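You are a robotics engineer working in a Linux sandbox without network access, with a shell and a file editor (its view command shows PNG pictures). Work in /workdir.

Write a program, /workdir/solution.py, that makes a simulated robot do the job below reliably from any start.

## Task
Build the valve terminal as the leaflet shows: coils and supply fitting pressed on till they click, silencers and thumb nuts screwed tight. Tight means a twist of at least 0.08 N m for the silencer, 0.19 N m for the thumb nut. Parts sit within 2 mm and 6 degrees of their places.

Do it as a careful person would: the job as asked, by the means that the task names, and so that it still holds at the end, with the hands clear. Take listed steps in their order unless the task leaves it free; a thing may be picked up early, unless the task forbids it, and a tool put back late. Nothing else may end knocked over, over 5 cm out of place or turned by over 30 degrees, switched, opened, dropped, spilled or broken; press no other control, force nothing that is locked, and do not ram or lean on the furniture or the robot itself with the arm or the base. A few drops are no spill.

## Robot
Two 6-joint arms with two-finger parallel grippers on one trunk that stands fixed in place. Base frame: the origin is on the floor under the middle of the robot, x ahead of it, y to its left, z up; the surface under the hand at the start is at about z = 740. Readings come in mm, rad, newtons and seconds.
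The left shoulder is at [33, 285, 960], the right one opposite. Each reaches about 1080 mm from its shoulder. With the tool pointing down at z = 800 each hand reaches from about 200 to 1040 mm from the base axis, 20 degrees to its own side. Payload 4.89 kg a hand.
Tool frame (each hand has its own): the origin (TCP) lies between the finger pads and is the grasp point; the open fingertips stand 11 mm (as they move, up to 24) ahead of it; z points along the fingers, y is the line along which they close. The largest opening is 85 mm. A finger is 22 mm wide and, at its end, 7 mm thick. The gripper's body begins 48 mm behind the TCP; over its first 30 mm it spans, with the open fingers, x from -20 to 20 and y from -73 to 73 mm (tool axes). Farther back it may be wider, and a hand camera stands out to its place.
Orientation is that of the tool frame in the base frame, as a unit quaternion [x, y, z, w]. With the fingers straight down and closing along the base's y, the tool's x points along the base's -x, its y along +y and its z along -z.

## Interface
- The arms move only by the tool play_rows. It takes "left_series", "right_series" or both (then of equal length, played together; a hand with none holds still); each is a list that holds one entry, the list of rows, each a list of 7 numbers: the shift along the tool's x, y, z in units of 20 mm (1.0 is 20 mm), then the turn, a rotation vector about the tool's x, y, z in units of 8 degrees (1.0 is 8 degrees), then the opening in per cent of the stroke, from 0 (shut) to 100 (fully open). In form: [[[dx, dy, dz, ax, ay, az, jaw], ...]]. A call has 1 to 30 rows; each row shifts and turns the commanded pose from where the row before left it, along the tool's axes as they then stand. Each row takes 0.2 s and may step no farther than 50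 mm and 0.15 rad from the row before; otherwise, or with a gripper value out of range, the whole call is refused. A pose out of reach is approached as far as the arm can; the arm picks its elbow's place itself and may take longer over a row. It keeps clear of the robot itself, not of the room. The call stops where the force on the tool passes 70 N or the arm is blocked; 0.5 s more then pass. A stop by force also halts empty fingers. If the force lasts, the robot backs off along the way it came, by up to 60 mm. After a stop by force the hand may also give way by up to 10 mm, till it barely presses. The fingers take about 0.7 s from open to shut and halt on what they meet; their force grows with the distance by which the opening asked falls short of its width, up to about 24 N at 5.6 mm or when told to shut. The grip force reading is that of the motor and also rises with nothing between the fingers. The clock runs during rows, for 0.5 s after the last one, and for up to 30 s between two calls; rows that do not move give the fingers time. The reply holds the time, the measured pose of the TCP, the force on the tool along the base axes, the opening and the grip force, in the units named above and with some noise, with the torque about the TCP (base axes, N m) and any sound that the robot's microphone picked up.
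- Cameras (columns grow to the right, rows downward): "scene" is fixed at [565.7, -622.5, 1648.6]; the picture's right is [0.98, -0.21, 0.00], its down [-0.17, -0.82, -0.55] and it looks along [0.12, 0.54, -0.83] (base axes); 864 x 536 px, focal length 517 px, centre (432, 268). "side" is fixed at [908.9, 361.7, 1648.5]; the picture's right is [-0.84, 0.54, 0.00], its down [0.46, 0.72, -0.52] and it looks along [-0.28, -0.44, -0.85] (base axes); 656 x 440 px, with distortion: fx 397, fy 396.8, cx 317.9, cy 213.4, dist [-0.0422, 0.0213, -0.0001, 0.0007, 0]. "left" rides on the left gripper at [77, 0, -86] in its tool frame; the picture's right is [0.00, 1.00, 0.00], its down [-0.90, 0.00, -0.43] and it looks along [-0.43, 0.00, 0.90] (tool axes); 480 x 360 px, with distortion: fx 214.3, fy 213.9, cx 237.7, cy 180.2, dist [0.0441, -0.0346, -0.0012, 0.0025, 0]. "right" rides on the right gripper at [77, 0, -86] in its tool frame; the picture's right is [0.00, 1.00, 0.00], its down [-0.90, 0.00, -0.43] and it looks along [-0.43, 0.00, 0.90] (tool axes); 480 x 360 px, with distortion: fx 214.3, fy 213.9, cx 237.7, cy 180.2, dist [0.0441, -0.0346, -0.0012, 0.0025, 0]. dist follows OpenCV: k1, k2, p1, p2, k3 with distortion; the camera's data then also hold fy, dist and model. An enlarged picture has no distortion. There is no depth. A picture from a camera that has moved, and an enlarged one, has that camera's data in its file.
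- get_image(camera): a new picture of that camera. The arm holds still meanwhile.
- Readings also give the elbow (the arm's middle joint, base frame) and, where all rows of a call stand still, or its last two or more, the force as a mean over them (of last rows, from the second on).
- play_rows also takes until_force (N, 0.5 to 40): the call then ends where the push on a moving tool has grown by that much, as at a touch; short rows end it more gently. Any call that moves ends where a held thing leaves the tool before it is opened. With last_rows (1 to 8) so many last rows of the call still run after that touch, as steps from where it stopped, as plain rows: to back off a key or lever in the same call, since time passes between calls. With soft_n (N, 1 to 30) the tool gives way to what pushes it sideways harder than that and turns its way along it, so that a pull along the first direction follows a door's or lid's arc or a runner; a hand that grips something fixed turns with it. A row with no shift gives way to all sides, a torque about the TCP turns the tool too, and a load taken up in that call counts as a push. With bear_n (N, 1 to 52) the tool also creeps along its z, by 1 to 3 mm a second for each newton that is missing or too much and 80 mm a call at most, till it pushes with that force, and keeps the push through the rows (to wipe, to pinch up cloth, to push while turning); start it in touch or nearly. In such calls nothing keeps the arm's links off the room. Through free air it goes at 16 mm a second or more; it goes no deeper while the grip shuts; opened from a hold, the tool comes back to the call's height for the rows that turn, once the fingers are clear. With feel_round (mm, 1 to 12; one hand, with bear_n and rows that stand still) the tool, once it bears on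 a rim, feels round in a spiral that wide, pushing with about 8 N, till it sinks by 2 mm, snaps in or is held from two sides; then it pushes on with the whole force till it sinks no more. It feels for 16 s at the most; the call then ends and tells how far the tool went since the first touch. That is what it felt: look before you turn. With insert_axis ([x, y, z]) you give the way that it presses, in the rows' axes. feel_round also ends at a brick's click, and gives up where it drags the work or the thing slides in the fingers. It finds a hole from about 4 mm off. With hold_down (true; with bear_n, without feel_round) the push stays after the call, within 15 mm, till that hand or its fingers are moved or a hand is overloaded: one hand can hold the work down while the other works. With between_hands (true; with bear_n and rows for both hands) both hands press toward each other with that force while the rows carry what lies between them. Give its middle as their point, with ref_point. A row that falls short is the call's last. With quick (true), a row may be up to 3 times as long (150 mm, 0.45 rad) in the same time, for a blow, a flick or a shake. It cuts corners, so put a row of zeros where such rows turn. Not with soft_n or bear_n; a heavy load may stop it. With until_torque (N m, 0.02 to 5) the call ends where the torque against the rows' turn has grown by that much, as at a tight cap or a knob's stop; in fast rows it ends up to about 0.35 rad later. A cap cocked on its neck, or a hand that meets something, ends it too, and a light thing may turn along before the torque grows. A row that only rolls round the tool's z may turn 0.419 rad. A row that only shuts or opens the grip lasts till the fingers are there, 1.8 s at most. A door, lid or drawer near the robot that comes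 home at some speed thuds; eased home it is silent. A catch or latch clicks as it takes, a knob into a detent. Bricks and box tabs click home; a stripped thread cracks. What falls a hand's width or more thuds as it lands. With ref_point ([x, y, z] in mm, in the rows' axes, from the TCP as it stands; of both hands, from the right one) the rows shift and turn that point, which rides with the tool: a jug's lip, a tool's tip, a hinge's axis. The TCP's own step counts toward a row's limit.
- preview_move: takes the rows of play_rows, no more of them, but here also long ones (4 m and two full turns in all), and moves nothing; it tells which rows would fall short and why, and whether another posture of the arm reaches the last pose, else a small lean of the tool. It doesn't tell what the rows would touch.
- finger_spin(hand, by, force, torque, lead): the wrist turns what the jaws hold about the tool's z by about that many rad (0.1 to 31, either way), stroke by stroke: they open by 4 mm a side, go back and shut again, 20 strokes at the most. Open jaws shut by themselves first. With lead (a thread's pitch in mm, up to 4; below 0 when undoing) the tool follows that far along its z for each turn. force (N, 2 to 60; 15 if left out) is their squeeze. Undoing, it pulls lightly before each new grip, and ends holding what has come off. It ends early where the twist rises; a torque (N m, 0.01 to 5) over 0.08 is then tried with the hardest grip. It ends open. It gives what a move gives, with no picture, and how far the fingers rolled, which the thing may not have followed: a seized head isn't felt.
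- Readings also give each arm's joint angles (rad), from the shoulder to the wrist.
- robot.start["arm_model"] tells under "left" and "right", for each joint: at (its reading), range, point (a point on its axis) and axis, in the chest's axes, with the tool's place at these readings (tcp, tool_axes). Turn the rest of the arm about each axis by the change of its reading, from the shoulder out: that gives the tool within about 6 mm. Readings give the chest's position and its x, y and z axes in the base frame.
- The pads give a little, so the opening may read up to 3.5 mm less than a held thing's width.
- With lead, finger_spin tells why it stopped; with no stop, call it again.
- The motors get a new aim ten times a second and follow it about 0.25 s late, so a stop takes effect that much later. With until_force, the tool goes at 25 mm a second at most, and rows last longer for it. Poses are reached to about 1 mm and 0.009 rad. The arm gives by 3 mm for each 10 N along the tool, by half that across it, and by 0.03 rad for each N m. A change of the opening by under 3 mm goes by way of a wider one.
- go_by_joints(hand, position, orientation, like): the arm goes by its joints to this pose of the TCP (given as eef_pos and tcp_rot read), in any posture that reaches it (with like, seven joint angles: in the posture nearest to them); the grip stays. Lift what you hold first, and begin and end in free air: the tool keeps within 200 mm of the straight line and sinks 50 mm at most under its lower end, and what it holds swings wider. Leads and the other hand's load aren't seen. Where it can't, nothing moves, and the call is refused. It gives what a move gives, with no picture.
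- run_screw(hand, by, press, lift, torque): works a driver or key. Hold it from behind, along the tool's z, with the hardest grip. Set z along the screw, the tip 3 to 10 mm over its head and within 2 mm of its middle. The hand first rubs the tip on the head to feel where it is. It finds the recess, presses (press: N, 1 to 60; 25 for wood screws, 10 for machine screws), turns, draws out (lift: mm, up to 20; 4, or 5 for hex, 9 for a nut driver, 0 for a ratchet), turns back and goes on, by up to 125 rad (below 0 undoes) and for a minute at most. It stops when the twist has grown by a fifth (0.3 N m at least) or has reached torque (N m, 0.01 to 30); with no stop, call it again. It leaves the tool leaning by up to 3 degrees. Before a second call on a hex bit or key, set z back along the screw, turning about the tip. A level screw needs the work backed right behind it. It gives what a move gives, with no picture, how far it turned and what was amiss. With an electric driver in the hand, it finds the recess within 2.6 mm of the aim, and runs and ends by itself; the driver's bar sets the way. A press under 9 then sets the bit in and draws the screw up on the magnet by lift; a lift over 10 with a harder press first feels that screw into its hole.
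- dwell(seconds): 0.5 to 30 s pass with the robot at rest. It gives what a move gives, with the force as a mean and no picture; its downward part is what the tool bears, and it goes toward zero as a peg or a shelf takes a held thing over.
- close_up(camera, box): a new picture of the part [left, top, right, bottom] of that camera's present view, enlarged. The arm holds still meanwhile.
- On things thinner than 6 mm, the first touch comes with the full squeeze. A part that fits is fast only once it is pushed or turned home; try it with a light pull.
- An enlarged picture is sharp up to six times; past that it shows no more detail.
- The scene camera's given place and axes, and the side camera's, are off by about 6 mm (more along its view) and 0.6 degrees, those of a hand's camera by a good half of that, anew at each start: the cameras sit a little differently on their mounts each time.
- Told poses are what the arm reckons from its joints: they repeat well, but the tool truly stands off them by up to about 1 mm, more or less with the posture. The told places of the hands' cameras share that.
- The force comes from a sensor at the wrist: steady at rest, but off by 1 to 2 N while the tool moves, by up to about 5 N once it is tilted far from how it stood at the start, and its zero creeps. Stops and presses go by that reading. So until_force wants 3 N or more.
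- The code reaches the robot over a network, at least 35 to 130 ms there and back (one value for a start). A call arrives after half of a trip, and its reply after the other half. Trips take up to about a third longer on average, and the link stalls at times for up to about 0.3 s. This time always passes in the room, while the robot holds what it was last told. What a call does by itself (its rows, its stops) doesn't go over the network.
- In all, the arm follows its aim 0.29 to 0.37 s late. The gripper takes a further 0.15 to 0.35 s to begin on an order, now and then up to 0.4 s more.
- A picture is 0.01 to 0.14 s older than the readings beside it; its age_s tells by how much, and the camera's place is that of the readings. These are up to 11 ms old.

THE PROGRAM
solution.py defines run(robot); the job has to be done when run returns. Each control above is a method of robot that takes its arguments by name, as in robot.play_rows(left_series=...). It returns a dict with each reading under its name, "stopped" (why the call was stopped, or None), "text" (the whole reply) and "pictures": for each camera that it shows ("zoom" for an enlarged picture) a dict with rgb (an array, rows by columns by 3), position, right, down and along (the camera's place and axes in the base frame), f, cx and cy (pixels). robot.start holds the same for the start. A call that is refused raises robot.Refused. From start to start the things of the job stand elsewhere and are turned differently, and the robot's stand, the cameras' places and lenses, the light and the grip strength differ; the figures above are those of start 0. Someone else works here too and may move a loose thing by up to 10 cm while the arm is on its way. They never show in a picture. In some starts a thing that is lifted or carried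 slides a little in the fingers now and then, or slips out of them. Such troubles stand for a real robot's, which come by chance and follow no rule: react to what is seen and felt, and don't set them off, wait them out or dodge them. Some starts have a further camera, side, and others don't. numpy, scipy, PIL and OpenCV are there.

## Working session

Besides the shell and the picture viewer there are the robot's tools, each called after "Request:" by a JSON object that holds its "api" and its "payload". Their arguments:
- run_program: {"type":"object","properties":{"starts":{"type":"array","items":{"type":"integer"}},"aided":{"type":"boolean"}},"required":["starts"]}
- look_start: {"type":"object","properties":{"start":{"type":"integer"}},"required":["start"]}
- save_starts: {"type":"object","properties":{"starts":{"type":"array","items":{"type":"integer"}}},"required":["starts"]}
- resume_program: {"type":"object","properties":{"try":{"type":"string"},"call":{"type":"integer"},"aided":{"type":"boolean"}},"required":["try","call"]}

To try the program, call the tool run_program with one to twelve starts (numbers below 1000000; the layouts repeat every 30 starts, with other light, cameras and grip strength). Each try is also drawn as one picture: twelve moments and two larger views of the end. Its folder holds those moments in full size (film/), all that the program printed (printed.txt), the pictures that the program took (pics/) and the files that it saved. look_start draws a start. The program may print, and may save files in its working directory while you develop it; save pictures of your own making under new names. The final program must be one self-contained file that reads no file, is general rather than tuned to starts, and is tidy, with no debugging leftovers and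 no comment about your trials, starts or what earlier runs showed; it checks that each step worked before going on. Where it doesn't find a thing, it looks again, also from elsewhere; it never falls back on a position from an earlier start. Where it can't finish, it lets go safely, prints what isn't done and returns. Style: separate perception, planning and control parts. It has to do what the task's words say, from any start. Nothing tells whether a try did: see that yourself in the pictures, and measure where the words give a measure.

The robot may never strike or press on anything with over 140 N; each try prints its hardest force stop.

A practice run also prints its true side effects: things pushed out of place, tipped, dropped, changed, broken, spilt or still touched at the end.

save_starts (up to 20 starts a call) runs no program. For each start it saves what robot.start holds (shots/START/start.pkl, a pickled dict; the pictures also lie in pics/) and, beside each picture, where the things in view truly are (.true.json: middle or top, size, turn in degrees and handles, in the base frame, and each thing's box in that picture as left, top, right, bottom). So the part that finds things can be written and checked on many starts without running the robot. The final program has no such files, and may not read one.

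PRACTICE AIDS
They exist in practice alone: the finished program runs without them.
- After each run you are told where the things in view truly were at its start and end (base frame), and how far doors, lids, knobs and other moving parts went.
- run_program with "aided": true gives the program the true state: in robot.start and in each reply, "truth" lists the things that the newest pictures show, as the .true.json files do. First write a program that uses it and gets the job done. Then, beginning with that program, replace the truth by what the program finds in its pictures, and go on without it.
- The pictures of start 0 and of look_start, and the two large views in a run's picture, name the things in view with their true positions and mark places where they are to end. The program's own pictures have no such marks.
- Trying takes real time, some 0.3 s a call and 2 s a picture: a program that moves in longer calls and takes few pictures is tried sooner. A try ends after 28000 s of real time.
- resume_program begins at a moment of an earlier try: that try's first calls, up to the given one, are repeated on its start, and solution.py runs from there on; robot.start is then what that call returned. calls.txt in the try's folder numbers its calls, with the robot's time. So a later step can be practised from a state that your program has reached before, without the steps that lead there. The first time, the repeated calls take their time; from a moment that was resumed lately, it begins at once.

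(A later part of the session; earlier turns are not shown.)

Request:
{"api": "run_program", "payload": {"starts": [0,1,2,4], "aided": true}}

```text
start 0: the program ran to its end; ended at 1873 s after 541 calls; force stops 0; side effects: none; picture: runs/010_start0/film.png
truly, at the start (base frame, mm): seal plate middle [706.0, 272.0, 742.0], turned -99.0 degrees; blue valve middle [820.0, -70.0, 760.0], turned -10.0 degrees; seal plate middle [590.0, 195.0, 753.0], turned -86.0 degrees; red valve middle [645.0, -60.0, 760.0], turned 27.0 degrees; seal plate middle [642.0, 145.0, 748.0], turned -92.0 degrees; gold valve middle [744.0, 151.0, 760.0], turned -26.0 degrees; seal plate middle [599.0, 62.0, 742.0], turned -91.0 degrees; blue valve middle [903.0, 213.0, 760.0], turned -118.0 degrees; clamp bar middle [576.0, -86.0, 754.0], turned -87.0 degrees; solenoid coil middle [744.0, -366.0, 754.0], turned -59.0 degrees; solenoid coil middle [706.0, -316.0, 754.0], turned 97.0 degrees; solenoid coil middle [815.0, -238.0, 754.0], turned -156.0 degrees; solenoid coil middle [626.0, -169.0, 754.0], turned -150.0 degrees; silencer middle [680.0, -469.0, 761.0], turned 16.0 degrees; thumb nut middle [691.0, -390.0, 747.0], turned 52.0 degrees; silencer middle [536.0, -184.0, 761.0], turned -70.0 degrees
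truly, at the end (base frame, mm): seal plate middle [722.0, -124.0, 766.0], turned -90.0 degrees; blue valve middle [736.0, -162.0, 789.0], turned -90.0 degrees; seal plate middle [722.0, -86.0, 766.0], turned -90.0 degrees; red valve middle [736.0, -86.0, 789.0], turned -89.0 degrees; seal plate middle [722.0, -162.0, 766.0], turned -90.0 degrees; gold valve middle [737.0, -124.0, 789.0], turned -89.0 degrees; seal plate middle [722.0, -48.0, 766.0], turned -90.0 degrees; blue valve middle [736.0, -48.0, 789.0], turned -89.0 degrees; clamp bar middle [720.0, -104.0, 802.0], turned -90.0 degrees; solenoid coil middle [768.0, -86.0, 797.0], turned -89.0 degrees; solenoid coil middle [769.0, -123.0, 797.0], turned -90.0 degrees; solenoid coil middle [768.0, -162.0, 797.0], turned -90.0 degrees; solenoid coil middle [768.0, -48.0, 797.0], turned -90.0 degrees; silencer middle [750.0, 32.0, 785.0], turned 68.0 degrees; thumb nut middle [720.0, -205.0, 812.0], turned -19.0 degrees; silencer middle [750.0, -242.0, 785.0], turned -81.0 degrees

start 1: the program ran to its end; ended at 542 s after 230 calls; force stops 0; side effects: none; picture: runs/010_start1/film.png
truly, at the start (base frame, mm): seal plate middle [583.0, 334.0, 742.0], turned -78.0 degrees; blue valve middle [640.0, -67.0, 760.0], turned 157.0 degrees; seal plate middle [596.0, 255.0, 753.0], turned -100.0 degrees; red valve middle [859.0, 272.0, 760.0], turned -114.0 degrees; seal plate middle [715.0, 198.0, 742.0], turned -72.0 degrees; gold valve middle [834.0, 12.0, 760.0], turned -10.0 degrees; seal plate middle [550.0, 143.0, 744.0], turned -91.0 degrees; blue valve middle [865.0, 180.0, 760.0], turned -121.0 degrees; clamp bar middle [560.0, -64.0, 750.0], turned -104.0 degrees; solenoid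 coil middle [840.0, -285.0, 754.0], turned 17.0 degrees; solenoid coil middle [540.0, -385.0, 754.0], turned 102.0 degrees; solenoid coil middle [656.0, -356.0, 754.0], turned 100.0 degrees; solenoid coil middle [838.0, -354.0, 754.0], turned -122.0 degrees; silencer middle [747.0, -316.0, 761.0], turned 171.0 degrees; thumb nut middle [826.0, -209.0, 747.0], turned 33.0 degrees; silencer middle [708.0, -297.0, 761.0], turned 121.0 degrees
truly, at the end (base frame, mm): seal plate middle [583.0, 334.0, 742.0], turned -78.0 degrees; blue valve middle [640.0, -67.0, 760.0], turned 157.0 degrees; seal plate middle [596.0, 255.0, 753.0], turned -100.0 degrees; red valve middle [859.0, 272.0, 760.0], turned -114.0 degrees; seal plate middle [715.0, 198.0, 742.0], turned -72.0 degrees; gold valve middle [834.0, 12.0, 760.0], turned -10.0 degrees; seal plate middle [550.0, 143.0, 744.0], turned -91.0 degrees; blue valve middle [865.0, 180.0, 760.0], turned -121.0 degrees; clamp bar middle [560.0, -64.0, 750.0], turned -104.0 degrees; solenoid coil middle [840.0, -285.0, 754.0], turned 17.0 degrees; solenoid coil middle [540.0, -385.0, 754.0], turned 102.0 degrees; solenoid coil middle [656.0, -356.0, 754.0], turned 100.0 degrees; solenoid coil middle [838.0, -354.0, 754.0], turned -122.0 degrees; silencer middle [755.0, -241.0, 748.0], turned 149.0 degrees; thumb nut middle [826.0, -205.0, 747.0], turned -9.0 degrees; silencer middle [750.0, 82.0, 785.0], turned 80.0 degrees

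start 2: the program ran to its end; ended at 1185 s after 551 calls; force stops 0; side effects: none; picture: runs/010_start2/film.png
truly, at the start (base frame, mm): seal plate middle [679.0, 427.0, 742.0], turned -55.0 degrees; blue valve middle [664.0, 261.0, 760.0], turned -14.0 degrees; seal plate middle [737.0, 320.0, 742.0], turned -61.0 degrees; red valve middle [563.0, 503.0, 760.0], turned -86.0 degrees; seal plate middle [579.0, 333.0, 753.0], turned -89.0 degrees; gold valve middle [774.0, 385.0, 760.0], turned -104.0 degrees; seal plate middle [559.0, 261.0, 742.0], turned -97.0 degrees; blue valve middle [765.0, 507.0, 760.0], turned -55.0 degrees; clamp bar middle [583.0, 95.0, 754.0], turned -90.0 degrees; solenoid coil middle [829.0, 121.0, 754.0], turned 14.0 degrees; solenoid coil middle [881.0, -232.0, 754.0], turned -27.0 degrees; solenoid coil middle [767.0, -160.0, 754.0], turned -15.0 degrees; solenoid coil middle [818.0, -57.0, 754.0], turned -31.0 degrees; silencer middle [649.0, 121.0, 761.0], turned 10.0 degrees; thumb nut middle [675.0, -125.0, 747.0], turned 66.0 degrees; silencer middle [544.0, -3.0, 761.0], turned -119.0 degrees
truly, at the end (base frame, mm): seal plate middle [722.0, 38.0, 766.0], turned -90.0 degrees; blue valve middle [737.0, 38.0, 789.0], turned -89.0 degrees; seal plate middle [722.0, 113.0, 766.0], turned -90.0 degrees; red valve middle [736.0, 114.0, 789.0], turned -89.0 degrees; seal plate middle [722.0, 76.0, 766.0], turned -90.0 degrees; gold valve middle [737.0, 76.0, 789.0], turned -89.0 degrees; seal plate middle [722.0, 152.0, 766.0], turned -90.0 degrees; blue valve middle [737.0, 152.0, 789.0], turned -90.0 degrees; clamp bar middle [648.0, 95.0, 748.0], turned -90.0 degrees; solenoid coil middle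 [769.0, 152.0, 797.0], turned -90.0 degrees; solenoid coil middle [768.0, 114.0, 797.0], turned -89.0 degrees; solenoid coil middle [769.0, 76.0, 797.0], turned -90.0 degrees; solenoid coil middle [769.0, 39.0, 797.0], turned -90.0 degrees; silencer middle [750.0, 232.0, 785.0], turned 55.0 degrees; thumb nut middle [675.0, -125.0, 747.0], turned 66.0 degrees; silencer middle [750.0, -42.0, 785.0], turned 78.0 degrees

start 4: the program ran to its end; ended at 361 s after 178 calls; force stops 0; side effects: none; picture: runs/010_start4/film.png
truly, at the start (base frame, mm): seal plate middle [677.0, 357.0, 742.0], turned -113.0 degrees; blue valve middle [706.0, 258.0, 760.0], turned -170.0 degrees; seal plate middle [601.0, 299.0, 753.0], turned -90.0 degrees; red valve middle [811.0, 226.0, 760.0], turned 166.0 degrees; seal plate middle [575.0, 240.0, 752.0], turned -84.0 degrees; gold valve middle [516.0, 325.0, 760.0], turned 171.0 degrees; seal plate middle [643.0, 142.0, 742.0], turned -102.0 degrees; blue valve middle [893.0, 372.0, 760.0], turned 146.0 degrees; clamp bar middle [557.0, 3.0, 743.0], turned -90.0 degrees; solenoid coil middle [691.0, -350.0, 754.0], turned 131.0 degrees; solenoid coil middle [784.0, -238.0, 754.0], turned -53.0 degrees; solenoid coil middle [670.0, -201.0, 754.0], turned -116.0 degrees; solenoid coil middle [865.0, -176.0, 754.0], turned -36.0 degrees; silencer middle [851.0, -294.0, 761.0], turned 73.0 degrees; thumb nut middle [519.0, -148.0, 747.0], turned 29.0 degrees; silencer middle [951.0, -215.0, 761.0], turned -115.0 degrees
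truly, at the end (base frame, mm): seal plate middle [677.0, 357.0, 742.0], turned -113.0 degrees; blue valve middle [706.0, 258.0, 760.0], turned -170.0 degrees; seal plate middle [601.0, 299.0, 753.0], turned -90.0 degrees; red valve middle [811.0, 226.0, 760.0], turned 166.0 degrees; seal plate middle [575.0, 240.0, 752.0], turned -84.0 degrees; gold valve middle [516.0, 325.0, 760.0], turned 171.0 degrees; seal plate middle [643.0, 142.0, 742.0], turned -102.0 degrees; blue valve middle [893.0, 372.0, 760.0], turned 146.0 degrees; clamp bar middle [557.0, 3.0, 743.0], turned -90.0 degrees; solenoid coil middle [691.0, -350.0, 754.0], turned 131.0 degrees; solenoid coil middle [784.0, -238.0, 754.0], turned -53.0 degrees; solenoid coil middle [670.0, -201.0, 754.0], turned -116.0 degrees; solenoid coil middle [865.0, -176.0, 754.0], turned -36.0 degrees; silencer middle [851.0, -294.0, 761.0], turned 73.0 degrees; thumb nut middle [519.0, -148.0, 747.0], turned 29.0 degrees; silencer middle [951.0, -215.0, 761.0], turned -115.0 degrees
```

```bash
cd /workdir; ls; ls dev dev/src; wc -l dev/src/*.py; cat dev/mk.sh; tail -5 /tmp/mon.txt
```

```text
dev
pics
runs
shots
solution.py
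start0
v
dev:
base0.py
collect.py
data.py
dims.py
dims2.py
exp1.py
g1.py
g2.py
g3.py
geo.py
hooks.py
log.py
m1.py
mk.sh
mont.py
showviews.py
src
t1.py
t2.py
tfind.py
tplan.py
truth.py

dev/src:
1_geometry.py
2a_body.py
2b_models.py
3a_fit.py
3b_calib.py
3c_find.py
4a_reach.py
4b_plan.py
5_control.py
6_job.py
   97 dev/src/1_geometry.py
  143 dev/src/2a_body.py
  145 dev/src/2b_models.py
  181 dev/src/3a_fit.py
   66 dev/src/3b_calib.py
  238 dev/src/3c_find.py
   61 dev/src/4a_reach.py
  247 dev/src/4b_plan.py
  122 dev/src/5_control.py
  465 dev/src/6_job.py
 1765 total
#!/bin/bash
# mk.sh [resume-state [stop]]
cd /workdir; cat dev/src/*.py dev/log.py dev/hooks.py > solution.py
[ -n "$1" ] && printf "RESUME = '$1'\nSTOP = ${2:-18}\n" >> solution.py
cd /tmp; python -c "import runpy; runpy.run_path('/workdir/solution.py')"; date
16:33:17 3 329.992
16:33:47 0 0
16:34:17 0 0
16:34:47 0 0
16:35:17 0 0
```

```bash
cd /workdir; cat dev/src/6_job.py
```

```text
# ======================================================================
# JOB
# ======================================================================

# place: the part's pose in the manifold's frame. entry: how far above that it meets its pins, stem or port.
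# play: how far above it the part may stop when it has gone on. lean: how far the tool may lean, in degrees.
Seat = namedtuple("Seat", "kind place entry play lean snaps torque", defaults=(False, 0.0))

THREAD_PITCH = 1.0
SILENCER_TORQUE, NUT_TORQUE = 0.13, 0.28
ATTEMPTS = 10


def leaflet_steps(valve_order):
    """The seats of each step."""
    return [[Seat(SUPPLY_FITTING, shift(*SUPPLY_PORT, -0.5), 7, 3.5, 21, snaps=True),
             *(Seat(SILENCERS, shift(*port, -0.5), 7, 4.5, 2, torque=SILENCER_TORQUE) for port in EXHAUST_PORTS)],
            [Seat(SEAL_PLATES, shift(0, y, 0), PIN_TOP, 2.5, 31) for y in STATIONS],
            [Seat(VALVES[paint], shift(0, y, 5), PIN_TOP - 5, 2.2, 31) for paint, y in zip(valve_order, STATIONS)],
            [Seat(COILS, shift(STEM_X, y, 5 + STEM_FOOT), STEM_TOP - STEM_FOOT, 6, 21, snaps=True) for y in STATIONS],
            [Seat(CLAMP_BAR, shift(STUDS[0][0], 0, 35), STUD_TOP - 35, 3, 11)],
            [Seat(THUMB_NUTS, shift(*stud, 41), STUD_TOP - 41, 10, 2, torque=NUT_TORQUE) for stud in STUDS]]


class Cell:
    """Both arms at the bench: moves one at a time and keeps the world up to date by looking."""

    def __init__(self, robot):
        self.arms = [Arm(robot, "right"), Arm(robot, "left")]
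        self.world = None

    def travel(self, arm, pose, opening=None, held=None):
        """Takes the arm to the pose, with the part that it holds, once the other arm is out of the way."""
        for other in self.arms:
            if other is not arm and pose is not arm.home:
                self.park(other)
        load = apply(inverse(arm.tool) @ held.pose, held.kind.body.skin) if held else np.empty((0, 3))
        arm.jaw = arm.jaw if opening is None else opening
        poses = route(arm.kinematics, self.world.relief(held), arm.aim, pose, max(arm.jaw, arm.opening), load)
        if poses is None:
            raise Trouble(f"there is no free way for the {arm.hand} hand")
        arm.follow(poses)

    def park(self, arm):
        if norm(arm.aim[:3, 3] - arm.home[:3, 3]) > 20:
            if self.world:
                self.travel(arm, arm.home)
            else:
                arm.go(arm.home)

    def visit(self, arm, target, distance, yaw=0, slant=14, aside=14):
        """Brings the arm's camera to where it sees the target. Tells whether there is such a place."""
        pose = viewpoint(arm.kinematics, self.world.relief(), target, distance, yaw, slant, aside)
        if pose is not None:
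            self.travel(arm, pose, FULL_OPENING)
        return pose is not None

    def find_workplace(self):
        """Finds the manifold and the leaflet from high above."""
        arm = self.arms[0]
        self.park(self.arms[1])
        for x, y in ((720, 0), (820, -100), (620, -100), (720, 100), (720, -250), (520, 0)):
            arm.go(shift(x, y, 1060) @ pointing_down(0, 4))
            bench = grid(np.arange(x - 140, x + 200, 10), np.arange(y - 280, y + 281, 10), [BENCH_Z])
            view = arm.photograph(bench)
            arm.camera.balance(view, bench)
            manifold = find_manifold(view)
            for aside in (0, -80, 80) if manifold is not None else ():
                arm.go(arm.kinematics.pulled_in(bench_under(manifold) @ shift(20, aside, 320) @ pointing_down(0, 28)))
                view = arm.photograph(apply(manifold, grid((120, 380), (-400, 400), (-24, 100))))
                leaflet = find_leaflet(view, bench_under(manifold))
                if leaflet is not None:
                    self.world = World(manifold, leaflet)
                    manifold = self.calibrate(arm)
                    self.world = World(manifold, fit(LEAFLET, leaflet, [view], reaches=(8, 5, 3))[0])
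                    return
        raise Trouble("the manifold and its leaflet weren't found")

    def calibrate(self, arm):
        """Learns how the arm's camera sits and sees. Returns the manifold's pose."""
        manifold, views = self.world.manifold, []
        for more_yaw in (0, 35):
            for yaw, slant, aside, y in ((0, 30, 5, 0), (-75, 20, 10, 60), (75, 20, 10, -60), (-150, 10, 15, 0)):
                if self.visit(arm, apply(manifold, (0, y * arm.side, 0)), 250, (yaw + more_yaw) * arm.side, slant, aside):
                    span = (y * arm.side - 100, y * arm.side + 100) if y else (-157, 157)
                    if not views:
                        bench = apply(self.world.bench, grid(range(-200, 140, 10), range(-280, 281, 10), [0]))
                        arm.camera.balance(arm.photograph(bench), bench)
                    views.append(arm.photograph(apply(manifold, grid((-35, 45), span, [0])), 8))
            self.visit(arm, apply(self.world.bench, (125 - 2 * more_yaw, 330 * arm.side, 0)), 340)
            pad_view = arm.photograph(apply(arm.tool, grid((-11, 11), (-50, 50), (0, 12))), 10)
            pose, score = calibrate(arm.camera, views, manifold, pad_view)
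            if score > SURE:
                return pose
            arm.camera.mount = CAMERA_MOUNT
        raise Trouble(f"the {arm.hand} camera's pictures don't match the manifold")

    def read_leaflet(self):
        arm, leaflet = self.arms[0], self.world.leaflet
        for distance, yaw in ((380, 0), (300, 20), (300, -20)):
            if self.visit(arm, apply(leaflet, (90, 0, 0)), distance, yaw, 45, 10):
                order = read_valve_order([arm.photograph(apply(leaflet, np.c_[places, np.zeros(4)]), 30)
                                          for places in LEAFLET_VALVES], leaflet)
                if order:
                    return order
        raise Trouble("the leaflet couldn't be read")

    def sweep(self, arm, offset=0):
        """Views of the arm's half of the workstation."""
        bench, views = self.world.bench, []
        for x, y in ((125, 330), (125, 110), (-115, 110), (-115, 330)):
            x, y = x + offset, (y + offset) * arm.side
            if self.visit(arm, apply(bench, (x, y, 0)), 340):
                views += [arm.photograph(apply(bench, grid((x - 130, x + 130), (at - 165, at + 165), [0])))
                          for at in (y - 125, y + 125)]
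        return views

    def survey(self):
        """Finds everything. Returns the steps that the leaflet shows."""
        self.find_workplace()
        views = self.sweep(self.arms[0])
        steps = leaflet_steps(self.read_leaflet())
        self.calibrate(self.arms[1])
        views += self.sweep(self.arms[1])
        kinds = [seat.kind for step in steps for seat in step]
        self.world.parts = find_parts(views, kinds, self.world.fixed, self.world.bench)
        return steps

    def search(self, kind, near=None):
        """Finds a part of that kind that isn't known: first round the point near, then all over the bench."""
        def looks():
            if near is not None:
                arm = min(self.arms, key=lambda a: norm(a.kinematics.base - near) + 0.3 * norm(a.aim[:3, 3] - near))
                yield [arm.photograph(near[None], 130) for yaw in (-50, 50) if self.visit(arm, near, 270, yaw)]
            for offset in (0, 45, -45):
                for arm in sorted(self.arms, key=lambda a: norm(a.aim[:3, 3] - a.home[:3, 3]), reverse=True):
                    yield self.sweep(arm, offset)

        for views in looks():
            found = find_parts(views, [kind], self.world.things(), self.world.bench)
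            if found:
                self.world.parts += found
                return
        raise Lost(f"a {kind.name} is nowhere to be seen")

    def look_at(self, arm, part):
        """Measures the part anew from where the arm is. Tells whether it is still there."""
        view = arm.photograph(apply(part.pose, part.kind.body.corners), 12)
        others = self.world.things(part)
        seen = refine(part.kind, part.pose, [view], others, (6, 4, 2, 1, 0.6))
        if seen.score < 0.8:
            again = recognise(view, view.project(part.middle), [view], [part.kind], others)
            seen = again if again and again.score > seen.score + 0.05 else seen
        part.pose, part.score = seen.pose, seen.score
        return seen.score > LIKELY

    def locate(self, arm, base, point):
        """How the manifold or a part lies off its known pose for this arm, as it stands, near that point."""
        view = arm.photograph(point[None], 55)
        others = [thing for thing in self.world.things() if thing.pose is not base.pose]
        pose, score = fit(*base, [view], (3, 3, 0.3, 0.002, 0.002, 0.02), (3, 1.5, 0.8, 0.5), others)
        return pose @ inverse(base.pose) if score > LIKELY else np.eye(4)


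class Job:
    """Builds the terminal seat by seat."""

    def __init__(self, robot):
        self.robot, self.cell = robot, Cell(robot)
        self.steps, self.built = [], []
        self.held = self.hold = None

    @property
    def world(self):
        return self.cell.world

    def loose(self):
        return [part for part in self.world.parts if part not in self.built]

    def goal(self, seat):
        return self.world.manifold @ seat.place

    def direct(self, part, seat):
        return plan_direct(part, self.goal(seat), self.world.relief(part), self.cell.arms, seat.lean)

    def relay(self, part, seat):
        """A transfer to a free spot that stays free and from which the part can be built in."""
        arms, relief, goal = self.cell.arms, self.world.relief(part), self.goal(seat)
        spots = relay_spots(part, goal, self.finished(relief), arms, self.world.bench)
        later = self.finished(relief, before=seat)
        return plan_relay(part, spots, relief, arms,
                          lambda pose: plan_direct(Part(part.kind, pose), goal, later, arms, seat.lean))

    def finished(self, relief, before=None):
        """The relief with the terminal built up to that seat."""
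        seats = itertools.takewhile(lambda seat: seat is not before, itertools.chain(*self.steps))
        return Relief(self.world.bench, [Placed(seat.kind.body, self.goal(seat)) for seat in seats], relief)

    def choose(self, seat):
        """The part to move next for this seat, and a function that plans its transfer."""
        if not any(part.kind is seat.kind for part in self.loose()):
            self.cell.search(seat.kind)
        parts = sorted((part for part in self.loose() if part.kind is seat.kind),
                       key=lambda part: norm(part.middle - self.goal(seat)[:3, 3]))
        costs = {part: transfer.cost for part in parts if (transfer := self.direct(part, seat))}
        for part in sorted(costs, key=costs.get) or (part for part in parts if self.relay(part, seat)):
            return part, lambda: self.direct(part, seat) or self.relay(part, seat)
        for part in sorted(self.loose(), key=lambda other: norm(other.middle - parts[0].middle))[1:4]:
            if self.relay(part, self.seat_for(part)):
                return part, lambda: self.relay(part, self.seat_for(part))
        self.forget(parts[0])
        raise Trouble(f"no hand can get at the {seat.kind.name}")

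    def seat_for(self, part):
        return [seat for step in self.steps for seat in step if seat.kind is part.kind][-1]

    def forget(self, part):
        """Looks for a part whose pose is no longer known."""
        self.world.parts.remove(part)
        self.cell.search(part.kind, np.array([*part.middle[:2], BENCH_Z]))

    def approach(self, part, plan):
        """Brings a hand over the part and plans its transfer from what the hand sees there."""
        transfer = plan()
        for _ in range(4):
            if not transfer:
                break
            arm = transfer.arm
            over = arm.kinematics.pulled_in(raised(transfer.grasp.tool, 55))
            self.cell.travel(arm, over, max(transfer.grasp.opening, 45))
            if not self.cell.look_at(arm, part):
                self.forget(part)
                raise Trouble(f"the {part.kind.name} had been moved")
            earlier, transfer = transfer, plan()
            change = step_between(earlier.grasp.tool, transfer.grasp.tool) if transfer else None
            if transfer and transfer.arm is arm and norm(change[:3]) < 15 and norm(change[3:]) < 0.3:
                return transfer
        raise Trouble(f"there is no sure way to grasp the {part.kind.name}")

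    def pick(self, part, transfer):
        arm, grasp = transfer.arm, transfer.grasp
        self.cell.travel(arm, raised(grasp.tool, 25), grasp.opening)
        arm.trim(raised(grasp.tool, 25))
        if arm.lower(arm.aim[2, 3] - grasp.tool[2, 3], 5, 2.5):
            if arm.tool[2, 3] - grasp.tool[2, 3] > 2.5:
                raise Trouble(f"the fingers met something beside the {part.kind.name}")
            arm.lift(1)
        self.held, self.hold = part, inverse(arm.tool) @ grasp.pose
        arm.set_jaw(0)
        if grasp.exact:
            self.hold = shift(0, -apply(inverse(arm.tool), grasp.tool[:3, 3])[1], 0) @ self.hold
        if not -4 < arm.opening - grasp.width < 3 and (grasp.exact or not arm.holding):
            self.let_go(arm, grasp.opening)
            raise Trouble(f"the fingers missed the {part.kind.name}")
        arm.lift(30)
        self.check_hold(arm)

    def check_hold(self, arm):
        self.held.pose = arm.tool @ self.hold
        if not arm.holding:
            raise Trouble(f"the {self.held.kind.name} slipped out")

    def measure_hold(self, arm):
        self.check_hold(arm)
        body = self.held.kind.body
        hold, score = measure_hold(body, self.hold, arm.photograph(apply(self.held.pose, body.corners), 6))
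        if score > 0.35:
            self.hold = hold
        self.check_hold(arm)

    def carry(self, arm, pose):
        """Takes the held part to that pose and sees how it then sits in the fingers."""
        self.cell.travel(arm, pose @ inverse(self.hold), held=self.held)
        self.measure_hold(arm)

    def let_go(self, arm, opening):
        self.held.pose, self.held = arm.tool @ self.hold, None
        arm.set_jaw(opening)
        arm.lift(50)

    def set_down(self, arm, target):
        """Puts the held part on the bench."""
        part = self.held
        self.carry(arm, raised(target, 15))
        tool = raised(target, 15) @ inverse(self.hold)
        if tilt(tool) > 115 and reaches(arm.kinematics, self.world.relief(part), raised(tool, -10)):
            arm.go(tool)
        arm.lower(25, 4)
        self.let_go(arm, arm.opening + 8)

    def aim(self, arm, seat, target):
        """The pose of the tool that puts the held part in its seat, from what the hand sees just above it."""
        part, point = self.held, target[:3, 3]
        self.carry(arm, raised(target, seat.entry + 10))
        valves = [other for other in self.built if other.kind in VALVES.values()]
        base = (min(valves, key=lambda valve: norm(valve.middle - point)).placed if seat.kind is COILS
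                else self.world.fixed[0])
        tool = self.cell.locate(arm, base, point) @ target @ inverse(self.hold)
        relief = self.world.relief(part)
        if not (relief.clears(raised(tool, 1.5), arm.opening, 1) and arm.kinematics.spare(raised(tool, seat.entry)) > 0):
            raise Trouble(f"the {part.kind.name} has slid too far in the fingers")
        return tool

    def feel_in(self, arm, seat, tool):
        """Lowers the part onto its seat; where it stands on the rim, lifts it and tries close by."""
        offsets = sorted(grid(np.arange(-3, 4) * 1.2, np.arange(-1, 2) * 1.2), key=lambda o: np.hypot(o[0], 1.6 * o[1]))
        for x, y in offsets[:15]:
            across = unit(tool[:3, 1] * (1, 1, 0))
            start = shift(*(x * np.cross(across, UP) + y * across)) @ raised(tool, seat.entry + 3)
            arm.follow([raised(arm.aim, max(0, start[2, 3] - arm.aim[2, 3])), *arm.kinematics.line(arm.aim, start, 40)])
            arm.trim(start)
            for force in (4, 5, 7, 9):
                before = arm.tool[2, 3] - tool[2, 3]
                arm.lower(before + 5, force)
                self.check_hold(arm)
                height = arm.tool[2, 3] - tool[2, 3]
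                if height < seat.play:
                    return
                if before - height < 0.5 and height > seat.entry - 2.5:
                    break
        raise Trouble(f"the {seat.kind.name} didn't go onto its seat")

    def press_home(self, arm):
        """Presses the part on till it clicks: in the grip, and if need be with the fingertips from above."""
        part = self.held
        for force in (8, 14):
            if not arm.clicked:
                arm.lower(10, force, 1.0)
        self.let_go(arm, arm.opening + 4)
        if not arm.clicked:
            top = apply(part.pose, (0, 0, part.kind.body.high[:, 2].max()))
            arm.set_jaw(0)
            arm.go(make_pose(top + 8 * UP, arm.aim[:3, :3]) @ shift(0, 0, -tip_reach(0)))
            arm.lower(35, 35, 1.0)
            arm.lift(45)
            arm.set_jaw(45)
        if not arm.clicked:
            raise Trouble(f"the {part.kind.name} didn't click")

    def screw_tight(self, arm, seat, seated):
        """Turns the part till it is tight, and once more from a fresh grip to be sure of it."""
        tight = 0
        for _ in range(8):
            upright = shift(*seated[:2, 3], arm.tool[2, 3]) @ pointing_down(heading(-arm.tool[:3, 0]))
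            error = step_between(arm.tool, upright)
            if arm.jaw > 0 or norm(error[:3]) > 1.5 or norm(error[3:]) > 0.04:
                arm.set_jaw(arm.opening + (6 if arm.jaw == 0 else 0))
                arm.go(upright)
                arm.trim(upright)
            tight = tight + 1 if arm.spin(31, seat.torque, THREAD_PITCH) else 0
            if tight == 2:
                break
        self.hold = inverse(arm.tool) @ seated
        self.let_go(arm, arm.opening + 3)
        if tight < 2:
            raise Trouble(f"the {seat.kind.name} didn't get tight")

    def confirm(self, arm, part, target):
        """Checks in a picture that the part sits in its place."""
        target = self.cell.locate(arm, self.world.fixed[0], target[:3, 3]) @ target
        view = arm.photograph(apply(target, part.kind.body.corners), 12)
        pose, score = fit(part.kind.body, target, [view], others=self.world.things(part))
        error = step_between(target, pose)
        turned = part.kind.rests[0].period and norm(error[3:]) > np.radians(5)
        if score < LIKELY or norm(error[:3]) > 2 or turned:
            raise Trouble(f"the {part.kind.name} isn't in its place")

    def build_in(self, arm, seat, target):
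        part = self.held
        tool = self.aim(arm, seat, target)
        arm.sounds = ""
        self.feel_in(arm, seat, tool)
        if seat.snaps:
            self.press_home(arm)
        elif seat.torque:
            self.screw_tight(arm, seat, tool @ self.hold)
        else:
            self.let_go(arm, arm.opening + 4)
        self.confirm(arm, part, target)
        part.pose = target
        self.built.append(part)

    def move(self, part, plan, seat):
        """Carries out one transfer. Tells whether it has filled the seat."""
        transfer = self.approach(part, plan)
        self.pick(part, transfer)
        if transfer.final:
            self.build_in(transfer.arm, seat, transfer.target)
        else:
            self.set_down(transfer.arm, transfer.target)
        return transfer.final

    def recover(self):
        """Gets the working hand clear and empty, and finds a part that it has lost."""
        arm = max(self.cell.arms, key=lambda a: norm(a.aim[:3, 3] - a.home[:3, 3]))
        if arm.aim[2, 3] < BENCH_Z + 130:
            arm.lift(40)
        part = self.held
        if part and arm.holding:
            self.check_hold(arm)
            relief = self.world.relief(part)
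            spots = relay_spots(part, arm.tool, self.finished(relief), [arm], self.world.bench)
            target = plan_set_down(part, self.hold, arm, spots, relief)
            if target is None:
                arm.lower(arm.aim[2, 3] - BENCH_Z, 4, 2.5)
                self.let_go(arm, arm.opening + 4)
            else:
                self.set_down(arm, target)
        elif part:
            part.pose, self.held = arm.tool @ self.hold, None
            self.forget(part)

    def persist(self, attempt):
        """Repeats the attempt till it tells that it is done, recovering from each trouble."""
        troubled = False
        for _ in range(ATTEMPTS):
            try:
                if troubled:
                    self.recover()
                troubled = False
                if attempt():
                    return
            except (Trouble, self.robot.Refused) as trouble:
                print(f"Trying again: {trouble}")
                troubled = True
        raise Lost("too many tries have failed")

    def make_room(self):
        """Moves those parts away from the manifold that valves and coils would hem in."""
        later = self.finished(self.world.ground, before=self.steps[-2][0])
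        for part in self.loose():
            options = reachable_grasps(part, later, self.cell.arms)
            now = reachable_grasps(part, self.world.ground, self.cell.arms)
            if now and (not options or options[0][0] > now[0][0] + 15) and self.relay(part, self.seat_for(part)):
                return self.move(part, lambda: self.relay(part, self.seat_for(part)), None)
        return True

    def build(self):
        self.steps = self.cell.survey()
        for step in self.steps:
            if step[0].kind in VALVES.values():
                self.persist(self.make_room)
            for seat in step:
                self.persist(lambda: self.move(*self.choose(seat), seat))

    def finish(self):
        """Leaves both hands empty and clear, and says what isn't done."""
        for action in ([self.recover] if self.held else []) + [partial(self.cell.park, arm) for arm in self.cell.arms]:
            try:
                action()
            except (Trouble, Lost, self.robot.Refused) as trouble:
                print(f"While clearing up: {trouble}")
        missing = [seat.kind.name for seat in itertools.chain(*self.steps)][len(self.built):]
        print("The valve terminal is built." if self.steps and not missing else
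              f"Not done: {', '.join(missing) or 'everything'}.")


def run(robot):
    job = Job(robot)
    try:
        job.build()
    except (Trouble, Lost, robot.Refused) as trouble:
        print(f"Giving up: {trouble}")
    finally:
        job.finish()
```

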